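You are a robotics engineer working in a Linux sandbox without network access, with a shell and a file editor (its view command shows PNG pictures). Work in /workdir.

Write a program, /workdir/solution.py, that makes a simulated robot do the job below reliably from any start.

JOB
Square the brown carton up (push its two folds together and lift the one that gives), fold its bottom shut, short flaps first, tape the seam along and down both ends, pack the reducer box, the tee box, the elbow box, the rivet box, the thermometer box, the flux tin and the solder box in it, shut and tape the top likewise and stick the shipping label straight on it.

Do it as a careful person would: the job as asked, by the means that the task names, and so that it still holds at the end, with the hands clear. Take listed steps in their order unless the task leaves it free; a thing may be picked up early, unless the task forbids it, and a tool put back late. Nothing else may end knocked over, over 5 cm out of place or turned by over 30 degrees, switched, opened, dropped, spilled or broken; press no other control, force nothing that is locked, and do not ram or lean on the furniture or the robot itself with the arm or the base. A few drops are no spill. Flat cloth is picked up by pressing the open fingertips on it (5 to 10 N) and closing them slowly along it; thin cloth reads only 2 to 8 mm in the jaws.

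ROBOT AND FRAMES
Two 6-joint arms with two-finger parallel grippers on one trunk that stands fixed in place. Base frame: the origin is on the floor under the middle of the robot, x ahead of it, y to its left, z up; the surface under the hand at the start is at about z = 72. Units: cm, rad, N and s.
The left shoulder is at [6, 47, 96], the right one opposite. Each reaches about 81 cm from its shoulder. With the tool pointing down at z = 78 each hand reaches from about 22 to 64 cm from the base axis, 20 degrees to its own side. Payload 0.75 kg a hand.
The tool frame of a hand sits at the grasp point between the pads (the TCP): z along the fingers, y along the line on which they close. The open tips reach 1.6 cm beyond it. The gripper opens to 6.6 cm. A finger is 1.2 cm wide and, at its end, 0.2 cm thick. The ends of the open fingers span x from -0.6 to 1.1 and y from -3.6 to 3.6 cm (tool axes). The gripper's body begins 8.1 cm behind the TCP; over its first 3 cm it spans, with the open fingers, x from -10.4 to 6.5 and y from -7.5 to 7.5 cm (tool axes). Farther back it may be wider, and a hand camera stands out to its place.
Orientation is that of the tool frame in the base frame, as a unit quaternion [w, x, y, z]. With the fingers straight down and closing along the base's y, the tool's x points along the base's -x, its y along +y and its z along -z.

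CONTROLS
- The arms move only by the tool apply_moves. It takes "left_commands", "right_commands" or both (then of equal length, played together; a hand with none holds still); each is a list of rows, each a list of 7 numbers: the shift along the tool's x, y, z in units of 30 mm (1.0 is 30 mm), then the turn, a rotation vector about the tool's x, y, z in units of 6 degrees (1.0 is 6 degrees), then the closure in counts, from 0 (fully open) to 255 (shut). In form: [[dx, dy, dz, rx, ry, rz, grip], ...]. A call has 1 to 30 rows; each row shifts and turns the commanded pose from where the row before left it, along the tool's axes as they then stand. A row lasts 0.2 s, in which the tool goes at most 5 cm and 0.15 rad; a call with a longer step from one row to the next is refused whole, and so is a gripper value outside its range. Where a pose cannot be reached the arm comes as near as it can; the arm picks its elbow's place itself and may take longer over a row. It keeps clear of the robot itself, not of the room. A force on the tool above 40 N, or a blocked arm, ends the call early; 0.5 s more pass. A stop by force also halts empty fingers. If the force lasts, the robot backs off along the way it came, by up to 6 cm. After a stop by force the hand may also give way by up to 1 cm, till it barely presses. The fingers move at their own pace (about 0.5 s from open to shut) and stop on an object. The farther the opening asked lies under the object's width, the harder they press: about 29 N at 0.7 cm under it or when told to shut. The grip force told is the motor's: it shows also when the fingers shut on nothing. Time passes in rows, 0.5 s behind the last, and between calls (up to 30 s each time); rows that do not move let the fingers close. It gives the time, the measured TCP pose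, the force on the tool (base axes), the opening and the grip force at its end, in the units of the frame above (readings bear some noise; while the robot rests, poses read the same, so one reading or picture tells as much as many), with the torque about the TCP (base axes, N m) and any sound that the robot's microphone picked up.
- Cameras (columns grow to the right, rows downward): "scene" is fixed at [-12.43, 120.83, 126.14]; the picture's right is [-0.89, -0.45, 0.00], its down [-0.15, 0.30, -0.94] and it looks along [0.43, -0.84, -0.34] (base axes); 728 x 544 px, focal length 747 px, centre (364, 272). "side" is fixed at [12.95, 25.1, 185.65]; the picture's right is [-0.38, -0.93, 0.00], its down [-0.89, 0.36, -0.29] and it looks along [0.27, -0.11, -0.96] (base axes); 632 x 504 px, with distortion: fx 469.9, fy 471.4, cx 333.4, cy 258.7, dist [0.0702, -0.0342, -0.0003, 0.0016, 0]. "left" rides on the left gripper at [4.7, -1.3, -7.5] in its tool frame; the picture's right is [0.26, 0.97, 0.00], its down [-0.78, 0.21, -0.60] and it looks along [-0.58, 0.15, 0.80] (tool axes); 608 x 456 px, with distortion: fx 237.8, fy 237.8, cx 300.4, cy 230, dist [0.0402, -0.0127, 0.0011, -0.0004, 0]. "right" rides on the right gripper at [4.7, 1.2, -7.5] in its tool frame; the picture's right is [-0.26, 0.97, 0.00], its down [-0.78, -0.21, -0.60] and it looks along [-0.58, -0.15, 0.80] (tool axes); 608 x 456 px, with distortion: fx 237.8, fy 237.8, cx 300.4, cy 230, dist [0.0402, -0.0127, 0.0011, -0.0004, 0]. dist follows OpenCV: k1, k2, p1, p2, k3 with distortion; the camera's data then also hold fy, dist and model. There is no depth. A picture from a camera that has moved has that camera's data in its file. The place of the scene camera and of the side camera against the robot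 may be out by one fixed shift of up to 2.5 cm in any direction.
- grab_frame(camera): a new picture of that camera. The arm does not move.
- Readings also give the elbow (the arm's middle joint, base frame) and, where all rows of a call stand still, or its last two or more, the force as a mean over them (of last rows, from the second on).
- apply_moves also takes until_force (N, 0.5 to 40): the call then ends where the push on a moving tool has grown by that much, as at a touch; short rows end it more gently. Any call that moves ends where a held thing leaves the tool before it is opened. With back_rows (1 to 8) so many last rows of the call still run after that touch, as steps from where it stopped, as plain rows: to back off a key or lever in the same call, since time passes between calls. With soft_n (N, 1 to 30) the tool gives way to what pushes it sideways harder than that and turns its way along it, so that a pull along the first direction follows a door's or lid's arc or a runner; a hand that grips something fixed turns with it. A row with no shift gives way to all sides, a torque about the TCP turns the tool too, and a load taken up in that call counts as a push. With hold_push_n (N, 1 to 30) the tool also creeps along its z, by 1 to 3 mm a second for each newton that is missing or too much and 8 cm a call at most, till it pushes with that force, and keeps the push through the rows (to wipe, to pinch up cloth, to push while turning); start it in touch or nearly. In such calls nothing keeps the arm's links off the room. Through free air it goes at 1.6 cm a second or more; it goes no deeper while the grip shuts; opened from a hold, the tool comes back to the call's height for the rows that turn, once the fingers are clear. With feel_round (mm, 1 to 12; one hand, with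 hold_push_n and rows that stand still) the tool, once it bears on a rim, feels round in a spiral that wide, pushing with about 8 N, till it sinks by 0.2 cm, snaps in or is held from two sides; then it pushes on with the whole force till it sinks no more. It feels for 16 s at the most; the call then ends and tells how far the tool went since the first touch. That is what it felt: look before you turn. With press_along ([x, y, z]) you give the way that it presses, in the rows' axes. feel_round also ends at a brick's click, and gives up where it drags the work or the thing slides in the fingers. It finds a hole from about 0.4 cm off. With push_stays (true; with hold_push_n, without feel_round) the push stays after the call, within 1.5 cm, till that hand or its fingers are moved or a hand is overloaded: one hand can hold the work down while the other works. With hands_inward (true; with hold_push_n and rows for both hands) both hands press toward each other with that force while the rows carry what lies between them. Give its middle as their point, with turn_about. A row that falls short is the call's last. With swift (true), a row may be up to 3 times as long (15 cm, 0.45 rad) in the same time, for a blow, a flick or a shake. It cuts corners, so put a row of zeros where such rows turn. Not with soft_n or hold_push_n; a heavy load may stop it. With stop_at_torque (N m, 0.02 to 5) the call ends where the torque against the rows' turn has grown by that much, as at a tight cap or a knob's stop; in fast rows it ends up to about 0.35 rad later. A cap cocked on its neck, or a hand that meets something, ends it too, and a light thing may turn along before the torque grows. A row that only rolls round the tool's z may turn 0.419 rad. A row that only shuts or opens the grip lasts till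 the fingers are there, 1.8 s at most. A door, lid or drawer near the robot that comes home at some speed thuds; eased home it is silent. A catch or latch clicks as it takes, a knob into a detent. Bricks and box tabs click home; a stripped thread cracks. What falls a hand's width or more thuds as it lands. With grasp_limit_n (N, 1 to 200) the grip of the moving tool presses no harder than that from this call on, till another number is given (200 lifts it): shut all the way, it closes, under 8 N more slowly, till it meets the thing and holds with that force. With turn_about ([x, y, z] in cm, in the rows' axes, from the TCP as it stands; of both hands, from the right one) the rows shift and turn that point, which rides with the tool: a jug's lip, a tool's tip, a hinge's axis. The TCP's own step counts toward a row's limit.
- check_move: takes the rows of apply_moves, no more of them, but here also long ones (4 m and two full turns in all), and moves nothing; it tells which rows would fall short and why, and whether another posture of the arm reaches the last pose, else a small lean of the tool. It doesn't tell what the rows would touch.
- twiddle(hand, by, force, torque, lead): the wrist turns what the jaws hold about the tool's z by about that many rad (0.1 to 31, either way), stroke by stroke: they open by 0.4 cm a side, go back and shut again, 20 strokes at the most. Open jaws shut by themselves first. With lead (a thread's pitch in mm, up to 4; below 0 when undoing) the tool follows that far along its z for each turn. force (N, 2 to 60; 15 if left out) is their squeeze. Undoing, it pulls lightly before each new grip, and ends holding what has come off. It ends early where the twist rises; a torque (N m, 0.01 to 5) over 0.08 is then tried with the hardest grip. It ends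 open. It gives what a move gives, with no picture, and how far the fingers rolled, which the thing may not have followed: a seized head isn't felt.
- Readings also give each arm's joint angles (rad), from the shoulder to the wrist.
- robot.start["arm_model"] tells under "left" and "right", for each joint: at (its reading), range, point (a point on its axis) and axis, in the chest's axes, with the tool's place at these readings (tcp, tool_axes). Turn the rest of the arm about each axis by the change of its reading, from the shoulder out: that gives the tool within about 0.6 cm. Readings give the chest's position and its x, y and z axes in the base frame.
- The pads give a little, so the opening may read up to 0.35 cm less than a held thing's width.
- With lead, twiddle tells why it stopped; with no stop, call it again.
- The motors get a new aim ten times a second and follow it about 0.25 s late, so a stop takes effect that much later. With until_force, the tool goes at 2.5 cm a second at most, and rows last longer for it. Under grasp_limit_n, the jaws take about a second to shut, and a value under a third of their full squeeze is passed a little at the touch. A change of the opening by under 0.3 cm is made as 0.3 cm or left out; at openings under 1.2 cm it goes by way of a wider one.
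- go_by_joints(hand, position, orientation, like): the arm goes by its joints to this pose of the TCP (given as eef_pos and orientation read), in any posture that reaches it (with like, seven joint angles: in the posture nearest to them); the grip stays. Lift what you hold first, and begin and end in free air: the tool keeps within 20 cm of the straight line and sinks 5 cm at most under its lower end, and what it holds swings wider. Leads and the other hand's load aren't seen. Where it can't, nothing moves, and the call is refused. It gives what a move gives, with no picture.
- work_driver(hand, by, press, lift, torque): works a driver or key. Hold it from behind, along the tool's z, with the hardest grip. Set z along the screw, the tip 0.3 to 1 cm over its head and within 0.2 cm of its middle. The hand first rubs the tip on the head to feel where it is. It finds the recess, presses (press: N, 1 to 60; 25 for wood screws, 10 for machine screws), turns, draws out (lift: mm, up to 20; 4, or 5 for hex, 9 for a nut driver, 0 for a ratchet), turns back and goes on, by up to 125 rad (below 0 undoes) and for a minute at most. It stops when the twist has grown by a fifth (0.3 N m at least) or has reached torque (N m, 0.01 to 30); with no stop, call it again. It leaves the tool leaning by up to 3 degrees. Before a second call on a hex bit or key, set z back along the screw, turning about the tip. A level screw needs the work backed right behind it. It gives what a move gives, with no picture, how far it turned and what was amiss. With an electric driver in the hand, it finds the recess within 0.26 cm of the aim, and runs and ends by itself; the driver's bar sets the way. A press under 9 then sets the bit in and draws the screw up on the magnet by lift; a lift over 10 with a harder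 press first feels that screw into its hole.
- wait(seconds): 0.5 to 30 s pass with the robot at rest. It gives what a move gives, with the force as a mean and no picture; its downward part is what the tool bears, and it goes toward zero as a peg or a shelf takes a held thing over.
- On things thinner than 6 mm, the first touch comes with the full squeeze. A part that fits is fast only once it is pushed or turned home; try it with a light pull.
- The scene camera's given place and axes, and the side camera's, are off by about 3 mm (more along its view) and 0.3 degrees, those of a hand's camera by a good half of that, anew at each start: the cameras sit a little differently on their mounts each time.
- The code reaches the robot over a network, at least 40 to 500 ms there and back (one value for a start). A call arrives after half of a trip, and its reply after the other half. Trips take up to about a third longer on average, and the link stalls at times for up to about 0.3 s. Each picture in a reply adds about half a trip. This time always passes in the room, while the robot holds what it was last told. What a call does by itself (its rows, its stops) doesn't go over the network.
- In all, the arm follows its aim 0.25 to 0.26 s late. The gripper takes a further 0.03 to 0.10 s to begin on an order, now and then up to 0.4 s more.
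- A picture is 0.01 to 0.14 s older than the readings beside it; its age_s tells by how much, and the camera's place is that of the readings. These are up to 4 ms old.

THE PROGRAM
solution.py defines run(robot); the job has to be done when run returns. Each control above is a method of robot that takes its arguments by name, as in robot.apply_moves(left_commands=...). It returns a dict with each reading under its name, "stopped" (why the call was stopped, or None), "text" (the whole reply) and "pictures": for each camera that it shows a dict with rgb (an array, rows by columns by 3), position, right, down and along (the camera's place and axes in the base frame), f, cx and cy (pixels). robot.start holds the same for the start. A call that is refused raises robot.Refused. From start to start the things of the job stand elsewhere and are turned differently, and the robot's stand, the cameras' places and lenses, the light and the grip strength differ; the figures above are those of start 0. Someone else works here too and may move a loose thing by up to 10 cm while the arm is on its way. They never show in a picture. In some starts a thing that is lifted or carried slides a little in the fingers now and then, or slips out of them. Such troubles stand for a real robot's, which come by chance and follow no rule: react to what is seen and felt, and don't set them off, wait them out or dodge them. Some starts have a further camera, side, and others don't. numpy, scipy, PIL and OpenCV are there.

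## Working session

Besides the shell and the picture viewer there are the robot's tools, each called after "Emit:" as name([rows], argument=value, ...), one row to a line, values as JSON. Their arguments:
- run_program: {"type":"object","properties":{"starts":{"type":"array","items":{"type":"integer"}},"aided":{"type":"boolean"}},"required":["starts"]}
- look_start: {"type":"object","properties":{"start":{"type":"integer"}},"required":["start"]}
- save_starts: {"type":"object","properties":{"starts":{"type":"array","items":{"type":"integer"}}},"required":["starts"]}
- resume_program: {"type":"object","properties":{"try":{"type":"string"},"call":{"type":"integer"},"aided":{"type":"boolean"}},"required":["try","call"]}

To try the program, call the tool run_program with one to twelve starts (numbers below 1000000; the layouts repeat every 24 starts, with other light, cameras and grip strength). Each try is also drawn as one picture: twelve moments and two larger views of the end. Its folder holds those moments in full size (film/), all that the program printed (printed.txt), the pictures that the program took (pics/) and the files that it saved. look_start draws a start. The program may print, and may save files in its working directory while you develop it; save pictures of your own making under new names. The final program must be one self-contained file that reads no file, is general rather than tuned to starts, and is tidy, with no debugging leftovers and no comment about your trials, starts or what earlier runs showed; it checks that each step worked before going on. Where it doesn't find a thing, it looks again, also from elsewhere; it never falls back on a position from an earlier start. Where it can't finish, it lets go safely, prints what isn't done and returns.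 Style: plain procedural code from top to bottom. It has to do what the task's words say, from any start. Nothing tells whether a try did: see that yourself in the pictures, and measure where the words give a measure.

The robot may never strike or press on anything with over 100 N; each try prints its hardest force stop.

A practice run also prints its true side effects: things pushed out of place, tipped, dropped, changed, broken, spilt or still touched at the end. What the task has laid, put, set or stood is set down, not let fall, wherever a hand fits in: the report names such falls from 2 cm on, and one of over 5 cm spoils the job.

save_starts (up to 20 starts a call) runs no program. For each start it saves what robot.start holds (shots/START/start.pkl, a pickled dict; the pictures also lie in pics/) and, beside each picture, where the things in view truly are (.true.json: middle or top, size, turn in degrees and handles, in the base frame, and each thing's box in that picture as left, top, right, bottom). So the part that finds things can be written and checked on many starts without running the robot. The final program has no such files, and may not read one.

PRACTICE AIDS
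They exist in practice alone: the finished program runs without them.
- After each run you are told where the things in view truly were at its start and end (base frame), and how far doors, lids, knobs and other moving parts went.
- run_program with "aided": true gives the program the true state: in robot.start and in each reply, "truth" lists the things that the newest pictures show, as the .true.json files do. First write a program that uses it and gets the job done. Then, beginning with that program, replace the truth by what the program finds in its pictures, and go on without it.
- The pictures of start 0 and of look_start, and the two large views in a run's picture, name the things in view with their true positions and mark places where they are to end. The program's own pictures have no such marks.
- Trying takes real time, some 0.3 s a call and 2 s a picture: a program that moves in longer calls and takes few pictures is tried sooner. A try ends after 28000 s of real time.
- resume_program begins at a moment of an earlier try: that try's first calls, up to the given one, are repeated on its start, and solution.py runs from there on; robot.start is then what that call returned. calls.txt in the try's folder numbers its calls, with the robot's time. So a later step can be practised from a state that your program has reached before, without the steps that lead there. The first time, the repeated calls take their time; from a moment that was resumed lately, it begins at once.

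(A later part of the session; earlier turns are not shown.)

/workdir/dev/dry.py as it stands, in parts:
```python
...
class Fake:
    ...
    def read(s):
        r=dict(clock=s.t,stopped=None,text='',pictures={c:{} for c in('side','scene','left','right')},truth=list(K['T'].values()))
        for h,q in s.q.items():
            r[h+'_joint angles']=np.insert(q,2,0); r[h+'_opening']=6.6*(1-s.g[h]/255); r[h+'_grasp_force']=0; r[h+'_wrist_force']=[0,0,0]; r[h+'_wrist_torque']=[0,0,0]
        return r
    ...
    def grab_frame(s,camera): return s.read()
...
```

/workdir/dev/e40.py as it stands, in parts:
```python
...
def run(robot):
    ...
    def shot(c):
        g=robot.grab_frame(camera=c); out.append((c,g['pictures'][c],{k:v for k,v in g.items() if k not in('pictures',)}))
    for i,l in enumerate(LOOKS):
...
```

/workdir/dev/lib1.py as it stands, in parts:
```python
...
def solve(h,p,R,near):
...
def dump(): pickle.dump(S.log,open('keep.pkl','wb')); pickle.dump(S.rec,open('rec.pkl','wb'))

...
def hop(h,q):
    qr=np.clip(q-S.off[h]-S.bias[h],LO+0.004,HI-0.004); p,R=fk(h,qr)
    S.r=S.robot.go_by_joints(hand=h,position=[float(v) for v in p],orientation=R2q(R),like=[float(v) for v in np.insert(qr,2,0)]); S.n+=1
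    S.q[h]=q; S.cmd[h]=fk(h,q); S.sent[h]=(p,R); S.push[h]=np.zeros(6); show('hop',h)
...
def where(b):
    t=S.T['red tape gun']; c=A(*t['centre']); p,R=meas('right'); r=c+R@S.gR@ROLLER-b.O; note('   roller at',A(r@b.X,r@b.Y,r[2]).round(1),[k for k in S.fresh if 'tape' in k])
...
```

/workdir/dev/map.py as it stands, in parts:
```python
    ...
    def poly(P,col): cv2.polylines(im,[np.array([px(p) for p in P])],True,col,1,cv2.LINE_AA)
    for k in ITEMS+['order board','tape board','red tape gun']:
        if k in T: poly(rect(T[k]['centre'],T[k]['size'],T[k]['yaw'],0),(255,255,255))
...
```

View /tmp/m.png

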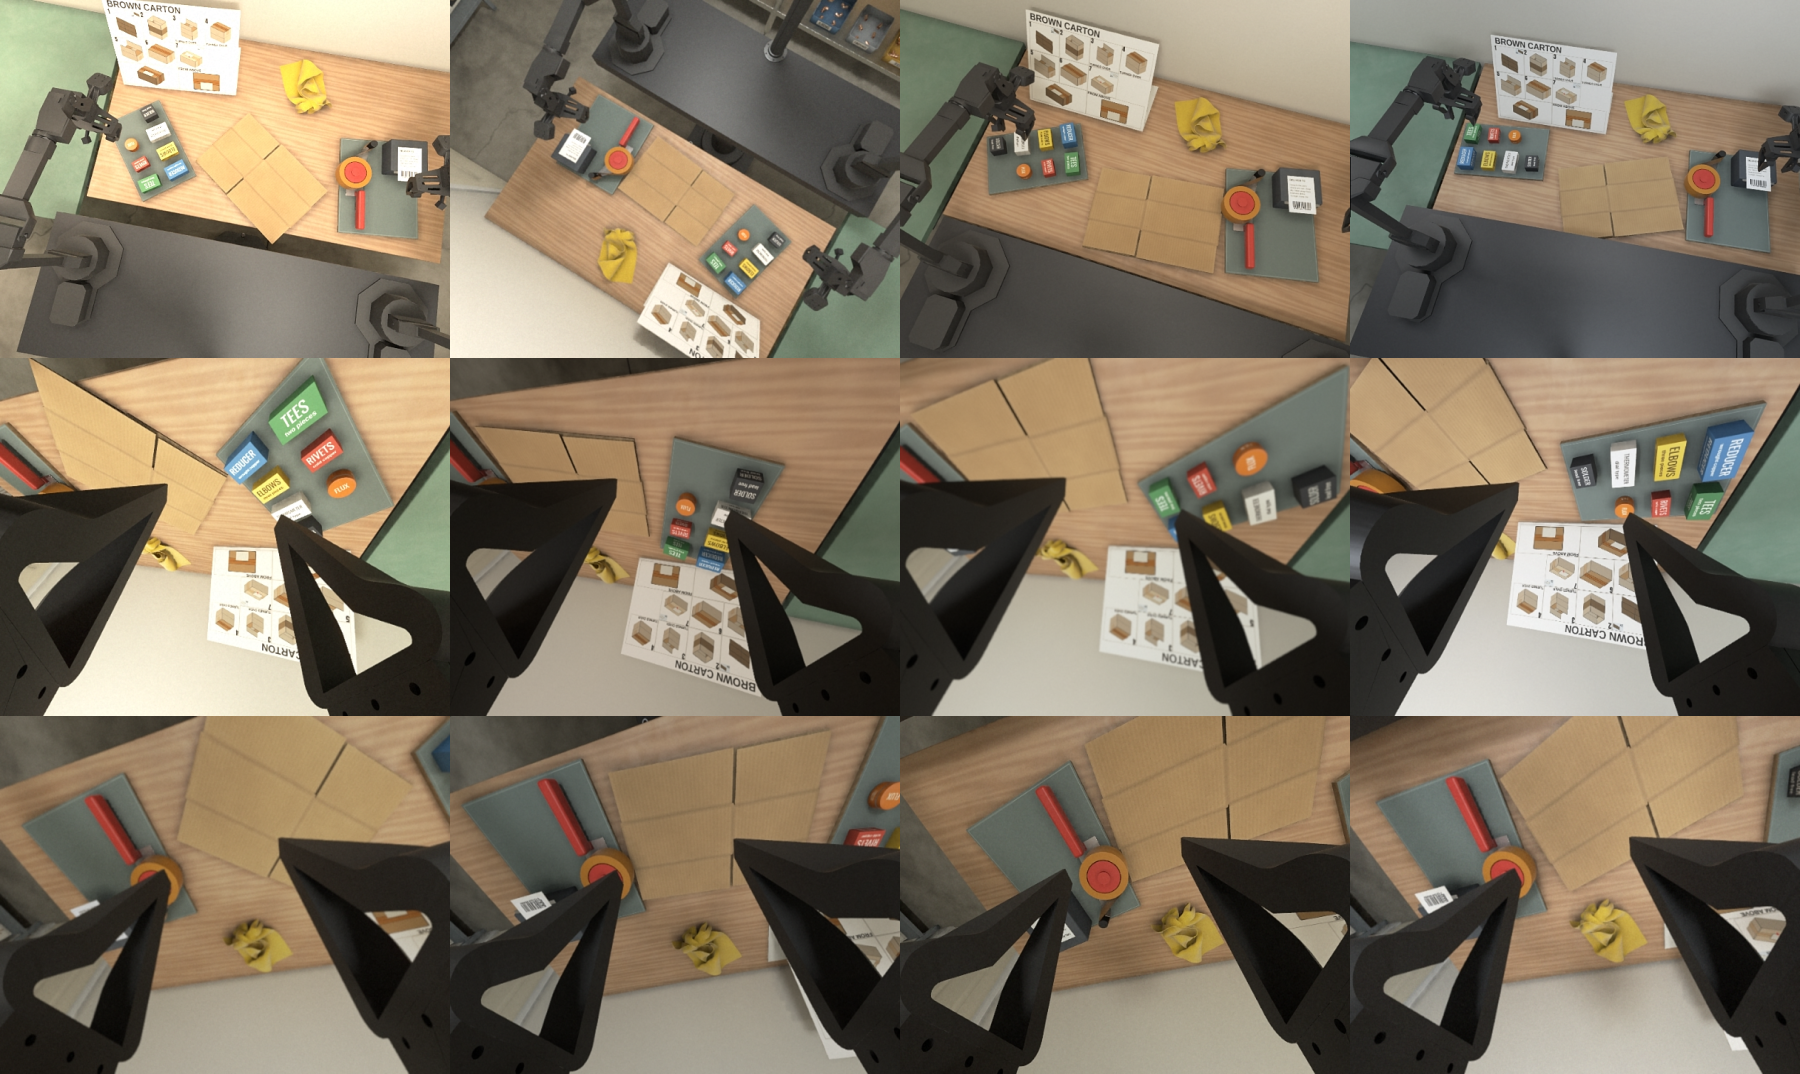

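```bash
mkdir -p /workdir/dev/src; cd /workdir/dev/src
cat > 10_geometry.py <<'E'
"""Squares up a flat carton, tapes its bottom, packs it, tapes its top and labels it.

Lengths are in cm, forces in N, joint angles in rad and all other angles in degrees.
"""
from collections import namedtuple
from types import SimpleNamespace

import cv2
import numpy as np
from scipy.spatial.transform import Rotation


class Trouble(Exception):
    """A step has not done what it should."""


S = SimpleNamespace()  # the robot and all that is known about it and the table
HANDS = ("left", "right")
TABLE = 72.0
X, Y, Z = np.eye(3)


def check(condition, complaint):
    if not condition:
        raise Trouble(complaint)


# ---------------------------------------------------------------- geometry

def vec(*values):
    return np.array(values, float)


def norm(v):
    return float(np.linalg.norm(v))


def unit(v):
    return np.asarray(v, float) / norm(v)


def cos(degrees):
    return np.cos(np.radians(degrees))


def sin(degrees):
    return np.sin(np.radians(degrees))


def wrap(degrees, period=360):
    return (degrees + period / 2) % period - period / 2


def heading(azimuth):
    return vec(cos(azimuth), sin(azimuth), 0)


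def azimuth_of(v):
    return float(np.degrees(np.arctan2(v[1], v[0])))


def rotation(rotvec):
    return Rotation.from_rotvec(rotvec).as_matrix()


def rotvec_of(R):
    return Rotation.from_matrix(R).as_rotvec()


def turn(axis, degrees):
    return rotation(np.radians(degrees) * axis)


def frame(z, y):
    """Axes with the given z, and with y as near as can be to the given y."""
    z = unit(z)
    y = unit(y - z * (y @ z))
    return np.column_stack([np.cross(y, z), y, z])


def grid(*axes):
    return np.stack(np.meshgrid(*axes, indexing="ij"), -1).reshape(-1, len(axes))


def span(reach, step):
    """Evenly spaced values from -reach to reach, with 0 among them."""
    count = int(round(reach / step))
    return step * np.arange(-count, count + 1)


def placed(points, pose):
    """Points of a thing that stands at pose = (x, y, yaw)."""
    return np.asarray(points, float) @ turn(Z, pose[2]).T + vec(pose[0], pose[1], 0)


def gap_to_block(points, low, high):
    """Distances of points from a block with these corners; negative inside it."""
    beyond = np.maximum(np.asarray(low) - points, points - np.asarray(high))
    return np.linalg.norm(np.maximum(beyond, 0), axis=-1) + np.minimum(beyond.max(-1), 0)


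def least_squares(residuals, x, middle, sigma, scale, rounds=3):
    """Robust Gauss-Newton fit of x, which beforehand is known to be middle +- sigma."""
    for _ in range(rounds):
        r = residuals(x)
        J = np.column_stack([(residuals(x + step) - r) * 1e3 for step in np.diag(sigma) * 1e-3])
        weighted = J.T / (1 + (r / scale) ** 2) / 4
        x = x - sigma * np.linalg.solve(weighted @ J + np.eye(len(x)), weighted @ r + (x - middle) / sigma)
    return x

E
cat > 20_arm.py <<'E'

# ---------------------------------------------------------------- the arms

SHOULDER = {"left": vec(6, 47, 96), "right": vec(6, -47, 96)}
MIRROR = {"left": -1, "right": 1}
UPPER_ARM, FOREARM, HAND_LENGTH = np.hypot(30, 5.955), 30.0, 19.97
ELBOW_BEND = np.arctan2(5.955, 30)
LOWEST = vec(-3.054, -1.815, 0.035, -3.054, -1.8326, -3.054)
HIGHEST = vec(3.054, 1.2217, 3.1067, 3.054, 2.199, 3.054)
GIVE = np.radians(vec(0.78, 0.2, 0.17, 2, 0.33, 2.5))  # how far the joints yield per N m
OPEN = 6.6


def about_z(angle):
    c, s = np.cos(angle), np.sin(angle)
    return np.array([[c, -s, 0], [s, c, 0], [0, 0, 1]])


def about_y(angle):
    c, s = np.cos(angle), np.sin(angle)
    return np.array([[c, 0, s], [0, 1, 0], [-s, 0, c]])


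def joints_in(reply, hand):
    return np.delete(np.array(reply[hand + "_joint angles"], float), 2)


def tool_pose(hand, q):
    m = MIRROR[hand]
    waist = about_z(m * q[0])
    forearm = waist @ about_y(q[1] + q[2])
    R = forearm @ about_z(m * q[3]) @ about_y(q[4]) @ about_z(m * q[5])
    elbow = SHOULDER[hand] + UPPER_ARM * (waist @ about_y(q[1] + ELBOW_BEND))[:, 2]
    return elbow + FOREARM * forearm[:, 2] + HAND_LENGTH * R[:, 2], R


def wrist_of(hand, p, R):
    """The middle of the wrist, from the shoulder."""
    return p - HAND_LENGTH * R[:, 2] - SHOULDER[hand]


def postures(hand, p, R):
    """The two sets of joint angles that bring the tool to a pose, or as near to it as the arm reaches."""
    m = MIRROR[hand]
    wrist = wrist_of(hand, p, R)
    d = min(norm(wrist), UPPER_ARM + FOREARM - 0.01)
    waist = np.arctan2(wrist[1], wrist[0])
    lean = np.arctan2(np.hypot(wrist[0], wrist[1]), wrist[2])
    upper = lean - np.arccos((UPPER_ARM ** 2 + d ** 2 - FOREARM ** 2) / (2 * UPPER_ARM * d))
    fore = lean + np.arccos((FOREARM ** 2 + d ** 2 - UPPER_ARM ** 2) / (2 * FOREARM * d))
    M = (about_z(waist) @ about_y(fore)).T @ R
    return [vec(m * waist, upper - ELBOW_BEND, fore - upper + ELBOW_BEND,
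                m * np.arctan2(s * M[1, 2], s * M[0, 2]), s * np.arccos(np.clip(M[2, 2], -1, 1)),
                m * np.arctan2(s * M[2, 1], -s * M[2, 0])) for s in (1, -1)]


def posture_near(hand, p, R, near):
    """The joint angles for a pose that follow on smoothly from those given."""
    choices = postures(hand, p, R)
    for q in choices:
        q[[3, 5]] += 2 * np.pi * np.round((near - q)[[3, 5]] / (2 * np.pi))
    return min(choices, key=lambda q: np.abs(q - near).sum())


def jacobian(hand, q):
    """Motion of the tool (m, rad) per rad of each joint."""
    p, R = tool_pose(hand, q)
    moved = [tool_pose(hand, q + step) for step in 1e-5 * np.eye(6)]
    return np.column_stack([np.r_[(p2 - p) / 100, rotvec_of(R2 @ R.T)] for p2, R2 in moved]) / 1e-5

E
cat > 40_vision.py <<'E'

# ---------------------------------------------------------------- pictures

def view_from(reply, camera):
    """A picture with its camera's data and the images that the searches work on."""
    picture = reply["pictures"][camera]
    view = SimpleNamespace(camera=camera, picture=picture, R=np.column_stack(
        [picture["right"], picture["down"], picture["along"]]), t=np.array(picture["position"], float))
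    view.told = view.R, view.t
    if camera in HANDS:
        view.q = joints_in(reply, camera)
        p, R = tool_pose(camera, view.q)
        view.told = R.T @ view.R, R.T @ (view.t - p)
    view.R, view.t = camera_pose(view, S.errors[camera])
    red, green, blue = cv2.split(np.log(cv2.GaussianBlur(picture["rgb"].astype(np.float32), (0, 0), 1.0) + 4))
    view.light, view.warmth = (red + green + blue) / 3, red - blue
    view.green = green - 0.6 * red - 0.4 * blue
    dark = (picture["rgb"].max(2) < 55).astype(np.uint8)
    view.dark = cv2.dilate(dark, np.ones((5, 5), np.uint8)) > 0
    return view


def look(camera):
    return view_from(S.robot.grab_frame(camera=camera), camera)


def camera_pose(view, error):
    """Where a camera truly is. The error holds its turn and shift, and a hand's six joint offsets."""
    R, t = view.told[0] @ rotation(error[:3]), view.told[1] + error[3:6]
    if view.camera not in HANDS:
        return R, t
    p, tool = tool_pose(view.camera, view.q + error[6:])
    return tool @ R, p + tool @ t


def project(view, points, pose=None):
    """Pixels of points; those outside the lens's field land far outside the picture."""
    R, t = pose or (view.R, view.t)
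    local = (points - t) @ R
    depth = np.maximum(local[..., 2], 1e-3)
    x, y = local[..., 0] / depth, local[..., 1] / depth
    c = view.picture
    k1, k2, p1, p2, k3 = c.get("dist", np.zeros(5))
    r2 = np.minimum(x * x + y * y, 3.0)
    gain = 1 + r2 * (k1 + r2 * (k2 + r2 * k3))
    u = x * gain + 2 * p1 * x * y + p2 * (r2 + 2 * x * x)
    v = y * gain + 2 * p2 * x * y + p1 * (r2 + 2 * y * y)
    pixels = np.stack([c["f"] * u + c["cx"], c.get("fy", c["f"]) * v + c["cy"]], -1)
    return np.where(local[..., 2:] > 1, np.clip(pixels, -5000, 5000), -5000)


def sample(image, pixels):
    """The image's values at the pixels; NaN outside it."""
    rows = pixels.reshape(-1, pixels.shape[-2], 2).astype(np.float32)
    values = [cv2.remap(image, part, None, cv2.INTER_LINEAR, borderValue=(np.nan,) * 4)
              for part in np.array_split(rows, len(rows) // 30000 + 1)]
    return np.concatenate(values).reshape(pixels.shape[:-1] + image.shape[2:])


def across(view, points, tangents, pose=None):
    """Pixels of points on edges, and unit vectors across these edges in the picture."""
    pixels = project(view, points, pose)
    along = project(view, points + 0.1 * tangents, pose) - pixels
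    normals = np.stack([-along[..., 1], along[..., 0]], -1)
    return pixels, normals / (np.linalg.norm(normals, axis=-1, keepdims=True) + 1e-9)


def line(a, b, spacing=1.0):
    """Rows of point and tangent along an edge, short of its ends."""
    a, b = np.asarray(a, float), np.asarray(b, float)
    count = max(2, int(round(norm(b - a) / spacing)))
    return np.array([np.r_[a + (b - a) * (i + 0.5) / count, unit(b - a)] for i in range(count)])


def edges_at(edges, pose):
    return placed(edges[:, :3], pose), edges[:, 3:] @ turn(Z, pose[2]).T

E
cat > 50_survey.py <<'E'

# ---------------------------------------------------------------- surveying the table

BOARD = TABLE + 1.2
FLAT_THINGS = {"carton": (41, 27), "order board": (21, 32), "tape board": (27, 34)}
MAP = grid(np.arange(5, 90, 0.5), np.arange(-75, 85, 0.5), [0]).reshape(170, 320, 3)


def from_above(views, image_of, height):
    """A map of the plane at this height, made from an image of each view; NaN where none sees it."""
    maps = np.array([sample(image_of(view), project(view, MAP + height * Z)) for view in views])
    seen = np.isfinite(maps).sum(0)
    return np.where(seen > 0, np.nansum(maps, 0) / np.maximum(seen, 1), np.nan).astype(np.float32)


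def find_rectangle(likeness, size, yaws, allowed=True, rim=1.5):
    """Pose and score of the rectangle that is most alike within and least alike just outside."""
    cells = span(np.hypot(*size) / 2 + rim, 0.5)
    offsets = grid(cells, cells, [0]).reshape(len(cells), len(cells), 3)
    best = (None, -np.inf)
    for yaw in yaws:
        gap = (np.abs(offsets @ turn(Z, yaw))[..., :2] - vec(*size) / 2).max(-1)
        inside, outside = (gap < 0) & (gap > -2 * rim), (gap >= 0) & (gap < rim)
        kernel = (inside / inside.sum() - outside / outside.sum()).astype(np.float32)
        score = np.where(allowed, cv2.filter2D(np.nan_to_num(likeness), -1, kernel), -np.inf)
        cell = np.unravel_index(score.argmax(), score.shape)
        if score[cell] > best[1]:
            best = (vec(*MAP[cell][:2], yaw), float(score[cell]))
    return best


def greenness(view):
    """An image in which card and boards stand out from the wooden table, whatever the light."""
    return np.where(view.dark, np.nan, view.green).astype(np.float32)


def find_flat_things(views):
    """Rough poses of the flat carton, of the board left of it and of the board right of it."""
    green = from_above(views, greenness, BOARD)
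    warmth = from_above(views, lambda view: view.warmth, BOARD)
    middle = gap_to_block(MAP[..., :2], (30, -50), (70, 50)) < 0
    wood = np.nanpercentile(green[middle], 20)
    warm = np.nanpercentile(warmth[middle], 75)
    card = np.clip((green - wood) / 0.06, 0, 1) * (warmth > 0.55 * warm)
    board = np.clip((green - wood) / 0.08, 0, 1) * (warmth < 0.4 * warm) + 0.5 * (warmth < 0.4 * warm)
    things = {}
    for name, likeness, yaws, left, right in (("carton", card, range(-150, -30, 3), 25, -25),
                                              ("order board", board / 1.5, range(0, 180, 3), 65, 20),
                                              ("tape board", board / 1.5, range(-130, -50, 3), -15, -60)):
        allowed = gap_to_block(MAP[..., :2], (25, right), (65, left)) < 0
        things[name], score = find_rectangle(likeness, FLAT_THINGS[name], yaws, allowed)
        note("   found", name, things[name], round(score, 2))  #D
        check(score > 0.2, f"the {name} is not to be seen")
    return things


def flat_outline(name, pose, eye):
    """Edges, running anticlockwise, at which a flat thing meets the table as seen from the eye."""
    long, wide = vec(*FLAT_THINGS[name]) / 2
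    if name == "carton":
        low, high = TABLE + 0.5, TABLE + 1.0
        sides = [((-long + 1, -wide, low), (-4.5, -wide, high)), ((-2.5, -wide, high), (long - 1, -wide, high)),
                 ((long - 1, wide, high), (-2.5, wide, high)), ((-4.5, wide, high), (-long + 1, wide, low)),
                 ((long, -4.5, high), (long, 4.5, high)), ((-long, 4.5, low), (-long, -4.5, low))]
    else:
        corners = [vec(long, wide, 0), vec(-long, wide, 0), vec(-long, -wide, 0), vec(long, -wide, 0)]
        sides = []
        for a, b in zip(corners, corners[1:] + corners[:1]):
            facing = (eye - placed(a, pose)) @ turn(Z, pose[2]) @ np.cross(b - a, Z) > 0
            lift = (TABLE if facing else BOARD) * Z
            sides.append((a + lift, b + lift))
    return np.vstack([line(a, b, 0.8) for a, b in sides])


def flat_edges(things, outlines):
    parts = [edges_at(outline, pose) for outline, pose in zip(outlines, things)]
    return np.vstack([part[0] for part in parts]), np.vstack([part[1] for part in parts])


def aim_view(view, things):
    """Turns a hand camera's pose till the outlines of the flat things fall on their images."""
    outlines = [flat_outline(name, pose, view.t) for name, pose in zip(FLAT_THINGS, things)]
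    points, tangents = flat_edges(things, outlines)
    near = (points - view.t) @ view.R[:, 2] > 0.5 * np.linalg.norm(points - view.t, axis=1)
    points, tangents = points[near][::2], tangents[near][::2]
    normals = across(view, points, tangents)[1]
    image = cv2.GaussianBlur(greenness(view), (7, 7), 1.7)
    turns = view.R @ rotation(np.radians(grid(span(9, 1), span(9, 1), span(9, 1.5))))
    pixels = project(view, points, (turns, view.t))
    steps = sample(image, pixels - 5 * normals) - sample(image, pixels + 5 * normals)
    view.R = turns[np.nansum(np.clip(steps, -0.05, 0.05), 1).argmax()]


def match_outlines(view, things, window):
    """Finds the flat things' edges within so many pixels; returns a function for the misfit of other poses."""
    outlines = [flat_outline(name, pose, view.t) for name, pose in zip(FLAT_THINGS, things)]
    pixels, normals = across(view, *flat_edges(things, outlines))
    offsets = span(window + 3, 0.5)
    profiles = sample(greenness(view), pixels[:, None] + offsets[:, None] * normals[:, None])
    steps = np.lib.stride_tricks.sliding_window_view(profiles, 13, 1) @ np.r_[[1] * 6, 0, [-1] * 6] / 6
    best = np.nan_to_num(steps).argmax(1)
    found = np.isfinite(steps).all(1) & (steps.max(1) > 0.025) & (best > 0) & (best < steps.shape[1] - 1)
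    targets = (pixels + offsets[best + 6, None] * normals)[found]

    def misfit(pose, others):
        points = flat_edges(others, outlines)[0][found]
        return ((project(view, points, pose) - targets) * normals[found]).sum(1)
    return misfit


def fit_view(view, things):
    """Fits one camera's pose to the outlines; returns the misfit function of the edges it has found."""
    R, t = view.R, view.t
    x = np.zeros(6)
    for window in (10, 7, 5):
        misfit = match_outlines(view, things, window)
        x = least_squares(lambda x: misfit((R @ rotation(x[:3]), t + x[3:]), things),
                          x, 0, np.repeat([0.05, 1.5], 3), window / 4)
        view.R, view.t = R @ rotation(x[:3]), t + x[3:]
    return misfit


def fit_table(views, things, misfits, scales):
    """Fits the errors of all cameras and joints, and the poses of the flat things, to all views at once."""
    cameras = sorted({view.camera for view in views})
    hand_sigma = np.r_[[0.003] * 3, [0.15] * 3, np.radians([1, 1, 1, 3, 3, 3])]
    sigmas = [hand_sigma if camera in HANDS else np.repeat([0.005, 1.5], 3) for camera in cameras]
    sigmas += [np.tile([3, 3, 5], len(things))] + [np.full(3, 0.003 * (view.camera in HANDS) + 1e-6) for view in views]
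    cuts = np.cumsum([len(sigma) for sigma in sigmas])[:-1]
    middle = np.concatenate([0 * sigma for sigma in sigmas[:len(cameras)]] + [things.ravel(), np.zeros(3 * len(views))])
    x = middle + np.concatenate([S.errors[camera] for camera in cameras] + [np.zeros(things.size + 3 * len(views))])

    def poses(x):
        parts = np.split(x, cuts)
        errors = dict(zip(cameras, parts))
        fixed = [camera_pose(view, errors[view.camera]) for view in views]
        loose = [(R @ rotation(play), t) for (R, t), play in zip(fixed, parts[len(cameras) + 1:])]
        return errors, parts[len(cameras)].reshape(-1, 3), loose

    def residuals(x):
        _, others, loose = poses(x)
        return np.concatenate([misfit(pose, others) for misfit, pose in zip(misfits, loose)])

    for scale in scales:
        x = least_squares(residuals, x, middle, np.concatenate(sigmas), scale, 1)
    errors, things, loose = poses(x)
    S.errors.update(errors)
    for view, pose in zip(views, loose):
        view.R, view.t = pose
    return things, float(np.median(np.abs(residuals(x))))


def calibrate(overview, hand_views):
    """Finds the flat things, and from them how far the cameras and joints are off their readings."""
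    things = np.array(list(find_flat_things(overview).values()))
    for window in (8, 5):
        things, _ = fit_table(overview, things, [match_outlines(view, things, window) for view in overview], (3, 1))
    for view in hand_views:
        aim_view(view, things)
    views = overview + hand_views
    misfits = [match_outlines(view, things, 4) for view in overview] + [fit_view(view, things) for view in hand_views]
    things, misfit = fit_table(views, things, misfits, (30, 10, 4, 2))
    for window in (6, 4):
        things, misfit = fit_table(views, things, [match_outlines(view, things, window) for view in views], (1.5, 0.8))
    note("   calibrated", round(misfit, 2), things.ravel(), *[np.degrees(S.errors[h][6:]) for h in HANDS], S.errors[overview[0].camera][3:])  #D
    check(misfit < 1, "the pictures do not agree with each other")
    return dict(zip(FLAT_THINGS, things))

E
cd /workdir; cat > dev/env.py <<'E'
# offline environment: all source parts + helpers
import glob,pickle,time,sys
for _f in sorted(glob.glob('/workdir/dev/src/*.py')): exec(compile(open(_f).read(),_f,'exec'))
np.set_printoptions(precision=2,suppress=True,linewidth=170)
def note(*a): print(*a)
def noerr(): S.errors={c:np.zeros(12 if c in HANDS else 6) for c in('left','right','side','scene')}
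def mont(ims,cols,w=None,path='/tmp/m.png'):
    w=w or ims[0].shape[1]; h=int(w*ims[0].shape[0]/ims[0].shape[1])
    W=np.zeros((h*((len(ims)+cols-1)//cols),w*cols,3),np.uint8)
    for i,im in enumerate(ims):
        if im.ndim==2: im=np.dstack([im]*3)
        W[(i//cols)*h:(i//cols+1)*h,(i%cols)*w:(i%cols+1)*w]=cv2.resize(im,(w,h),interpolation=cv2.INTER_AREA if w<im.shape[1] else cv2.INTER_CUBIC)
    cv2.imwrite(path,W[...,::-1])
def dots(view,P,col=(255,0,255),im=None,s=1):
    if im is None: im=cv2.resize(view.picture['rgb'],None,fx=s,fy=s,interpolation=cv2.INTER_CUBIC)
    for u in (project(view,np.asarray(P))+0.5)*s-0.5: cv2.circle(im,tuple(np.int32(u*16)),14,col,-1,cv2.LINE_AA,4)
    return im
E
cat > /tmp/t.py <<'E'
exec(open('dev/env.py').read())
for s in map(int,sys.argv[1:]):
    L=pickle.load(open(f'runs/064_start{s}/survey.pkl','rb')); noerr(); T={}
    for c,p,r in L: T.update({t['name']:t for t in r['truth']})
    V=[view_from(dict(r,pictures={c:p}),c) for c,p,r in L]; t0=time.time(); print(s)
    th=calibrate([V[-2]],[v for v in V if v.camera in HANDS])
    c=T['brown carton']; tr=[np.r_[vec(*c['centre'])[:2]+8.5*heading(c['yaw'])[:2],c['yaw']]]+[np.r_[T[k]['centre'][:2],T[k]['yaw']] for k in('order board','tape board')]
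    e=np.array(list(th.values()))-tr; e[:,2]=wrap(e[:,2],180); print('   ERR',e.ravel(),round(time.time()-t0))
    pickle.dump((S.errors,th),open(f'/tmp/cal{s}.pkl','wb'))
E
python3 /tmp/t.py 8 11 22 1 3 5 14 17
```

```text
Traceback (most recent call last):
  File "/tmp/t.py", line 5, in <module>
    V=[view_from(dict(r,pictures={c:p}),c) for c,p,r in L]; t0=time.time(); print(s)
       ~~~~~~~~~^^^^^^^^^^^^^^^^^^^^^^^^^^
  File "/workdir/dev/src/40_vision.py", line 11, in view_from
    view.q = joints_in(reply, camera)
             ~~~~~~~~~^^^^^^^^^^^^^^^
  File "/workdir/dev/src/20_arm.py", line 25, in joints_in
    return np.delete(np.array(reply[hand + "_joint angles"], float), 2)
                              ~~~~~^^^^^^^^^^^^^^^^^^^^^^^^
KeyError: 'left_joint angles'
```

```bash
cd /workdir; python3 -c "
import pickle
L=pickle.load(open('runs/064_start8/survey.pkl','rb'))
print(L[0][2].keys()); print(L[0][2]['text'][:600]); print({k:v for k,v in L[0][1].items() if k!='rgb'})
"; head -c 900 runs/064_start8/calls.txt; cat runs/064_start8/pics/002_left.json
```

```text
dict_keys(['stopped', 'text', 'taken', 'truth'])
taken
{'position': array([ 33.89,  12.7 , 114.03]), 'right': array([-0.2512,  0.9673,  0.0347]), 'down': array([0.8334, 0.1979, 0.516 ]), 'along': array([ 0.4923,  0.1586, -0.8558]), 'f': 237.8, 'cx': 300.4, 'cy': 230.0, 'fy': 237.8, 'dist': array([ 0.0402, -0.0127,  0.0011, -0.0004,  0.    ]), 'model': 'radial', 'age_s': 0.02}
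1 2.3 s apply_moves
2 2.7 s grab_frame
3 3.3 s grab_frame
4 3.9 s grab_frame
5 6.5 s apply_moves
6 6.9 s grab_frame
7 7.5 s grab_frame
8 10.0 s apply_moves
9 10.4 s grab_frame
10 11.0 s grab_frame
11 15.6 s apply_moves
12 15.9 s grab_frame
13 16.5 s grab_frame
14 19.7 s apply_moves
15 20.2 s grab_frame
16 20.8 s grab_frame
17 24.7 s apply_moves
18 25.1 s grab_frame
19 25.7 s grab_frame
20 26.3 s grab_frame
21 26.9 s grab_frame
{"position": [33.89, 12.7, 114.03], "right": [-0.2512, 0.9673, 0.0347], "down": [0.8334, 0.1979, 0.516], "along": [0.4923, 0.1586, -0.8558], "f": 237.8, "cx": 300.4, "cy": 230.0, "fy": 237.8, "dist": [0.0402, -0.0127, 0.0011, -0.0004, 0], "model": "radial", "age_s": 0.02}
```

```bash
cd /workdir; python3 - <<'E'
import re
s=open('dev/src/40_vision.py').read()
s=s.replace('''def view_from(reply, camera):
    """A picture with its camera's data and the images that the searches work on."""
    picture = reply["pictures"][camera]
''','''def view_from(camera, picture, reply):
    """A picture with its camera's pose and the images that the searches work on."""
''').replace('view_from(S.robot.grab_frame(camera=camera), camera)','view_from(camera, S.robot.grab_frame(camera=camera)["pictures"][camera], S.reply)')
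open('dev/src/40_vision.py','w').write(s)
E
cat >> dev/env.py <<'E'
def survey_views(s):
    L=pickle.load(open(f'/workdir/runs/064_start{s}/survey.pkl','rb')); T={}; V=[]
    r0=pickle.load(open(f'/workdir/shots/{s}/start.pkl','rb'))
    for c,p,r in L:
        T.update({t['name']:t for t in r['truth']}); rep={}
        if c in HANDS:
            Rc,tc=view_from(c,r0['pictures'][c],r0).told; R=np.column_stack([p['right'],p['down'],p['along']])@Rc.T
            rep={c+'_joint angles':np.insert(postures(c,p['position']-R@tc,R)[0],2,0)}
        V.append(view_from(c,p,rep))
    return V,T
E
cat > /tmp/t.py <<'E'
exec(open('dev/env.py').read())
for s in map(int,sys.argv[1:]):
    noerr(); V,T=survey_views(s); t0=time.time(); print(s)
    th=calibrate([V[-2]],[v for v in V if v.camera in HANDS])
    c=T['brown carton']; tr=[np.r_[vec(*c['centre'])[:2]+8.5*heading(c['yaw'])[:2],c['yaw']]]+[np.r_[T[k]['centre'][:2],T[k]['yaw']] for k in('order board','tape board')]
    e=np.array(list(th.values()))-tr; e[:,2]=wrap(e[:,2],180); print('   ERR',e.ravel(),round(time.time()-t0))
    pickle.dump((S.errors,th),open(f'/tmp/cal{s}.pkl','wb'))
E
python3 /tmp/t.py 8 11 22 1 3 5 14 17
```

```text
8
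   found carton [ 44.5  -5.5 -90. ] 0.55
   found order board [38.  34.5  6. ] 0.79
   found tape board [ 46. -43. -79.] 0.57
   calibrated 0.53 [ 46.16  -5.36 -89.96  39.42  34.98   7.85  47.81 -43.58 -80.32] [-2.03  0.18 -0.69  3.78 -0.7   1.79] [-0.89  0.83 -0.87  3.57 -1.74 -0.65] [0.82 0.32 0.8 ]
   ERR [ 0.76  0.44  0.04  0.62  0.58  0.85  0.91  0.02 -0.32] 3
11
   found carton [ 45.  -4. -96.] 0.44
   found order board [51.5 32.  75. ] 0.8
   found tape board [ 43.5 -39.  -88. ] 0.57
   calibrated 0.48 [ 45.31  -4.59 -95.57  51.62  31.55  75.75  44.29 -41.05 -87.99] [-1.37  0.61 -1.31  1.17  2.59  2.2 ] [ 1.13  0.95 -0.89 -0.75 -1.87 -0.04] [ 0.22 -0.82  1.84]
   ERR [0.4  0.76 0.43 0.22 0.75 0.75 0.69 0.05 1.01] 3
22
   found carton [  44.    -2.5 -126. ] 0.55
   found order board [ 47.   38.5 126. ] 0.53
   found tape board [ 48.5 -43.5 -85. ] 0.41
   calibrated 0.49 [  44.07   -1.83 -126.07   46.53   39.15  127.03   47.33  -43.68  -84.1 ] [ 0.1   0.74 -1.1   0.09 -2.17 -0.85] [ 0.89  0.41 -0.51 -2.29 -1.54 -0.14] [-0.76  0.43  1.61]
   ERR [ 1.06 -0.15 -0.07  1.33  0.15  0.03  0.73 -0.58 -0.1 ] 3
1
   found carton [ 39.   6. -90.] 0.57
   found order board [45. 52. 33.] 0.67
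   found tape board [ 42.5 -31.  -88. ] 0.48
   calibrated 0.5 [ 38.28   5.73 -89.23  43.87  52.18  33.4   42.49 -31.85 -89.25] [-1.44  0.65 -1.32  2.41  3.98 -0.48] [-0.77  0.14 -0.9   4.18 -0.12  2.76] [-0.7  -0.32  0.7 ]
   ERR [-0.22  0.23  0.77 -0.73  0.68  1.4   0.49  0.15  0.75] 3
3
   found carton [ 38.5   4.5 -84. ] 0.45
   found order board [46.5 48.  27. ] 0.71
   found tape board [ 47.5 -30.  -79. ] 0.57
   calibrated 0.5 [ 38.24   3.6  -84.3   46.38  47.64  27.46  47.62 -31.27 -78.19] [ 0.81  1.43 -2.15 -3.09  2.44  2.8 ] [ 0.08  0.26 -0.3   0.61 -1.22 -0.67] [-0.45 -0.89  1.55]
   ERR [ 0.25  0.15 -0.3   0.38  0.74  0.46  0.52 -0.17 -0.19] 3
5
   found carton [ 36.5  -4.5 -75. ] 0.47
   found order board [47. 40.  6.] 0.75
   found tape board [ 42.5 -41.  -88. ] 0.58
   calibrated 0.51 [ 35.75  -5.54 -74.1   47.03  39.04   4.57  41.87 -43.15 -89.17] [ 2.55 -0.47 -0.17 -4.19 -1.94  3.74] [-0.91  1.21 -1.4   0.18  1.85 -0.73] [-1.18 -0.83  1.18]
   ERR [ 0.41 -0.47 -0.1   0.93 -0.56 -1.43 -0.13 -0.95 -1.17] 3
14
   found carton [ 42.   -3.5 -81. ] 0.49
   found order board [50.  37.5 51. ] 0.77
   found tape board [ 54. -38. -91.] 0.55
   calibrated 0.52 [ 42.13  -4.24 -81.19  50.61  36.74  52.18  54.41 -39.9  -90.12] [-0.63  0.99 -1.39  1.67 -2.13 -0.67] [-0.19  1.11 -1.42 -0.46 -1.29 -4.72] [ 0.63 -0.7   1.84]
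   ERR [ 0.9   0.26 -0.19  1.31  0.24  0.18  1.11 -0.6  -0.12] 3
17
   found carton [ 35.    4.5 -87. ] 0.52
   found order board [ 43.   46.5 135. ] 0.69
   found tape board [ 46.5 -34.5 -82. ] 0.58
   calibrated 0.44 [ 34.99   6.28 -86.23  42.56  48.99 134.73  46.25 -33.1  -81.78] [ 1.44  0.73 -0.92 -3.67  1.69  2.82] [-0.83 -0.13 -0.02  2.08  1.4  -0.95] [-0.73  1.6   1.7 ]
   ERR [-0.26  0.07  0.77 -0.44  0.39 -0.27 -0.45 -0.2  -0.78] 3
```

```bash
cd /workdir; cat > /tmp/t2.py <<'E'
exec(open('dev/env.py').read())
s=8; noerr(); V,T=survey_views(s); print(T['order board'],T['tape board'])
th=calibrate([V[-2]],[v for v in V if v.camera in HANDS]); things=np.array(list(th.values())); ims=[]
for i in(3,4,1,13):
    v=V[i]; o=[flat_outline(n,p,v.t) for n,p in zip(FLAT_THINGS,things)]
    im=dots(v,flat_edges(things,o)[0],s=3); g=np.clip((np.nan_to_num(v.green)+0.12)*900,0,255).astype(np.uint8); g=dots(v,flat_edges(things,o)[0],im=cv2.resize(np.dstack([g]*3),None,fx=3,fy=3),s=3)
    if i==3: ims+=[im[:680,:900],im[:680,900:1800],g[:680,:900],g[:680,900:1800]]
mont(ims,2,900)
E
python3 /tmp/t2.py
```

```text
{'name': 'order board', 'centre': [38.8, 34.4, 72.6], 'size': [21.0, 32.0, 1.2], 'yaw': 7.0, 'tilt': 0, 'foot_top_z': [72.0, 73.2]} {'name': 'tape board', 'centre': [46.9, -43.6, 72.6], 'size': [27.0, 34.0, 1.2], 'yaw': -80.0, 'tilt': 0, 'foot_top_z': [72.0, 73.2]}
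   found carton [ 44.5  -5.5 -90. ] 0.55
   found order board [38.  34.5  6. ] 0.79
   found tape board [ 46. -43. -79.] 0.57
   calibrated 0.53 [ 46.16  -5.36 -89.96  39.42  34.98   7.85  47.81 -43.58 -80.32] [-2.03  0.18 -0.69  3.78 -0.7   1.79] [-0.89  0.83 -0.87  3.57 -1.74 -0.65] [0.82 0.32 0.8 ]
```

View /tmp/m.png

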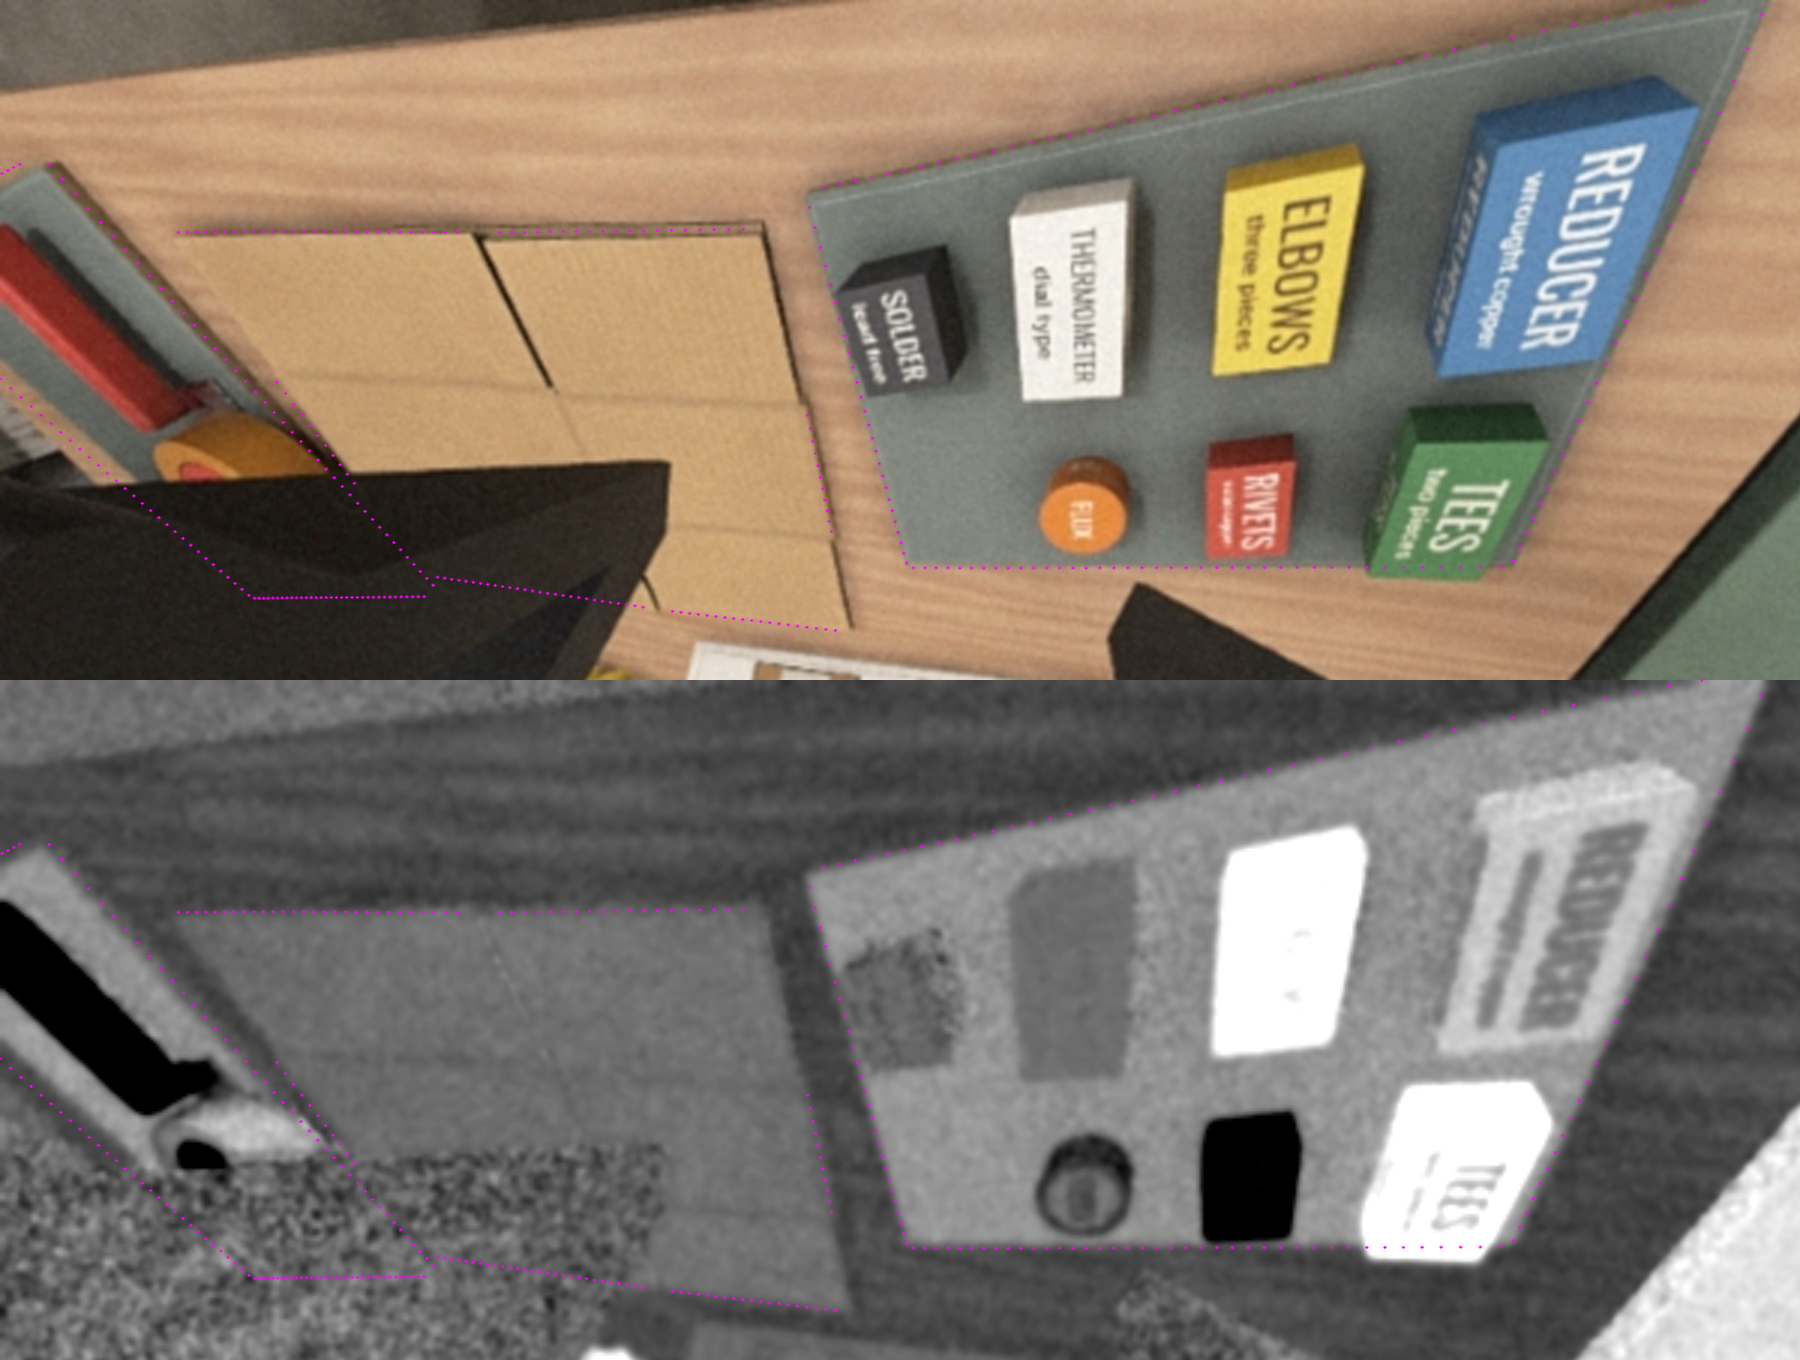

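```bash
cd /workdir; python3 - <<'E'
s=open('dev/src/50_survey.py').read()
a=s.index('def flat_outline'); b=s.index('def flat_edges')
s=s[:a]+'''def flat_outline(name, pose, eye):
    """Edges, running anticlockwise, at which a flat thing meets the table as seen from the eye."""
    long, wide = vec(*FLAT_THINGS[name]) / 2
    if name == "carton":
        sides = [((long, -4.5), (long, 4.5), [(0, 0.6), (0, 1.3)]), ((-long, 4.5), (-long, -4.5), [(0, 0), (0, 0.7)])]
        for a, b, rims in ((-19.5, -12, [(0, 0), (0, 0.35), (-0.35, 0.85)]), (-12, -4, [(0, 0), (0, 0.35), (-0.35, 1.15)]),
                           (-3, 3, [(0, 0), (0, 1.35)]), (4, 19.5, [(-0.35, 0.3), (0, 1), (0, 1.35)])):
            sides += [((a, -wide), (b, -wide), rims), ((b, wide), (a, wide), rims)]
    else:
        corners = [(long, wide), (-long, wide), (-long, -wide), (long, -wide)]
        sides = [(a, b, [(0, 0), (0, BOARD - TABLE)]) for a, b in zip(corners, corners[1:] + corners[:1])]
    eye = (eye - vec(pose[0], pose[1], TABLE)) @ turn(Z, pose[2])
    edges = []
    for a, b, rims in sides:
        a, b = vec(*a, 0), vec(*b, 0)
        outward = unit(np.cross(b - a, Z))
        out, up = max(rims, key=lambda rim: (rim[0] - (eye - a) @ outward) / (eye[2] - rim[1]))
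        shift = out * outward + (TABLE + up) * Z
        edges.append(line(a + shift, b + shift, 0.8))
    return np.vstack(edges)


'''+s[b:]
s=s.replace('FLAT_THINGS = {"carton": (41, 27)','FLAT_THINGS = {"carton": (41, 27.1)')
s=s.replace('profiles = sample(greenness(view),','profiles = sample(FEAT(view),')
open('dev/src/50_survey.py','w').write(s)
E
cat > /tmp/t.py <<'E'
exec(open('dev/env.py').read())
def lin(g,k):
    def F(view):
        c=cv2.GaussianBlur((view.picture['rgb'].astype(np.float32)/160)**g,(0,0),1.0); y=(c[...,1]-0.6*c[...,0]-0.4*c[...,2])*k
        return np.where(view.dark,np.nan,y).astype(np.float32)
    return F
def note(*a): pass
for nm,FEAT in (('log',greenness),('lin',lin(1,1)),('gam',lin(2.2,0.5))):
  E=[]
  for s in map(int,sys.argv[1:]):
    noerr(); V,T=survey_views(s)
    th=calibrate([V[-2]],[v for v in V if v.camera in HANDS])
    c=T['brown carton']; tr=[np.r_[vec(*c['centre'])[:2]+8.5*heading(c['yaw'])[:2],c['yaw']]]+[np.r_[T[k]['centre'][:2],T[k]['yaw']] for k in('order board','tape board')]
    e=np.array(list(th.values()))-tr; e[:,2]=wrap(e[:,2],180); things=np.array(list(th.values())); r=np.concatenate([match_outlines(v,things,4)((v.R,v.t),things) for v in V[:-1]])
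    E.append(np.r_[e.ravel(),S.errors['side'][5],np.median(r),np.median(np.abs(r))])
  print(nm,np.mean(E,0)); print('   ',np.std(E,0))
E
python3 /tmp/t.py 8 11 22 1 3 5 14 17
```

```text
log [ 0.46  0.11  0.08  0.48  0.41  0.23  0.49 -0.32 -0.15  1.5   0.    0.5 ]
    [0.48 0.37 0.41 0.68 0.43 0.76 0.49 0.4  0.64 0.42 0.   0.  ]
lin [ 0.55 -0.21 -0.11  0.49  0.45  0.21  0.55 -0.35 -0.13  1.47  0.    0.44]
    [0.44 1.01 0.73 0.64 0.38 0.65 0.43 0.41 0.66 0.37 0.   0.17]
gam [ 0.62 -0.04  0.77  0.39  0.09  0.13  0.44 -0.09 -0.12  0.63  0.    0.47]
    [0.41 0.55 1.37 0.62 0.33 0.65 0.4  0.46 0.63 0.67 0.   0.08]
```

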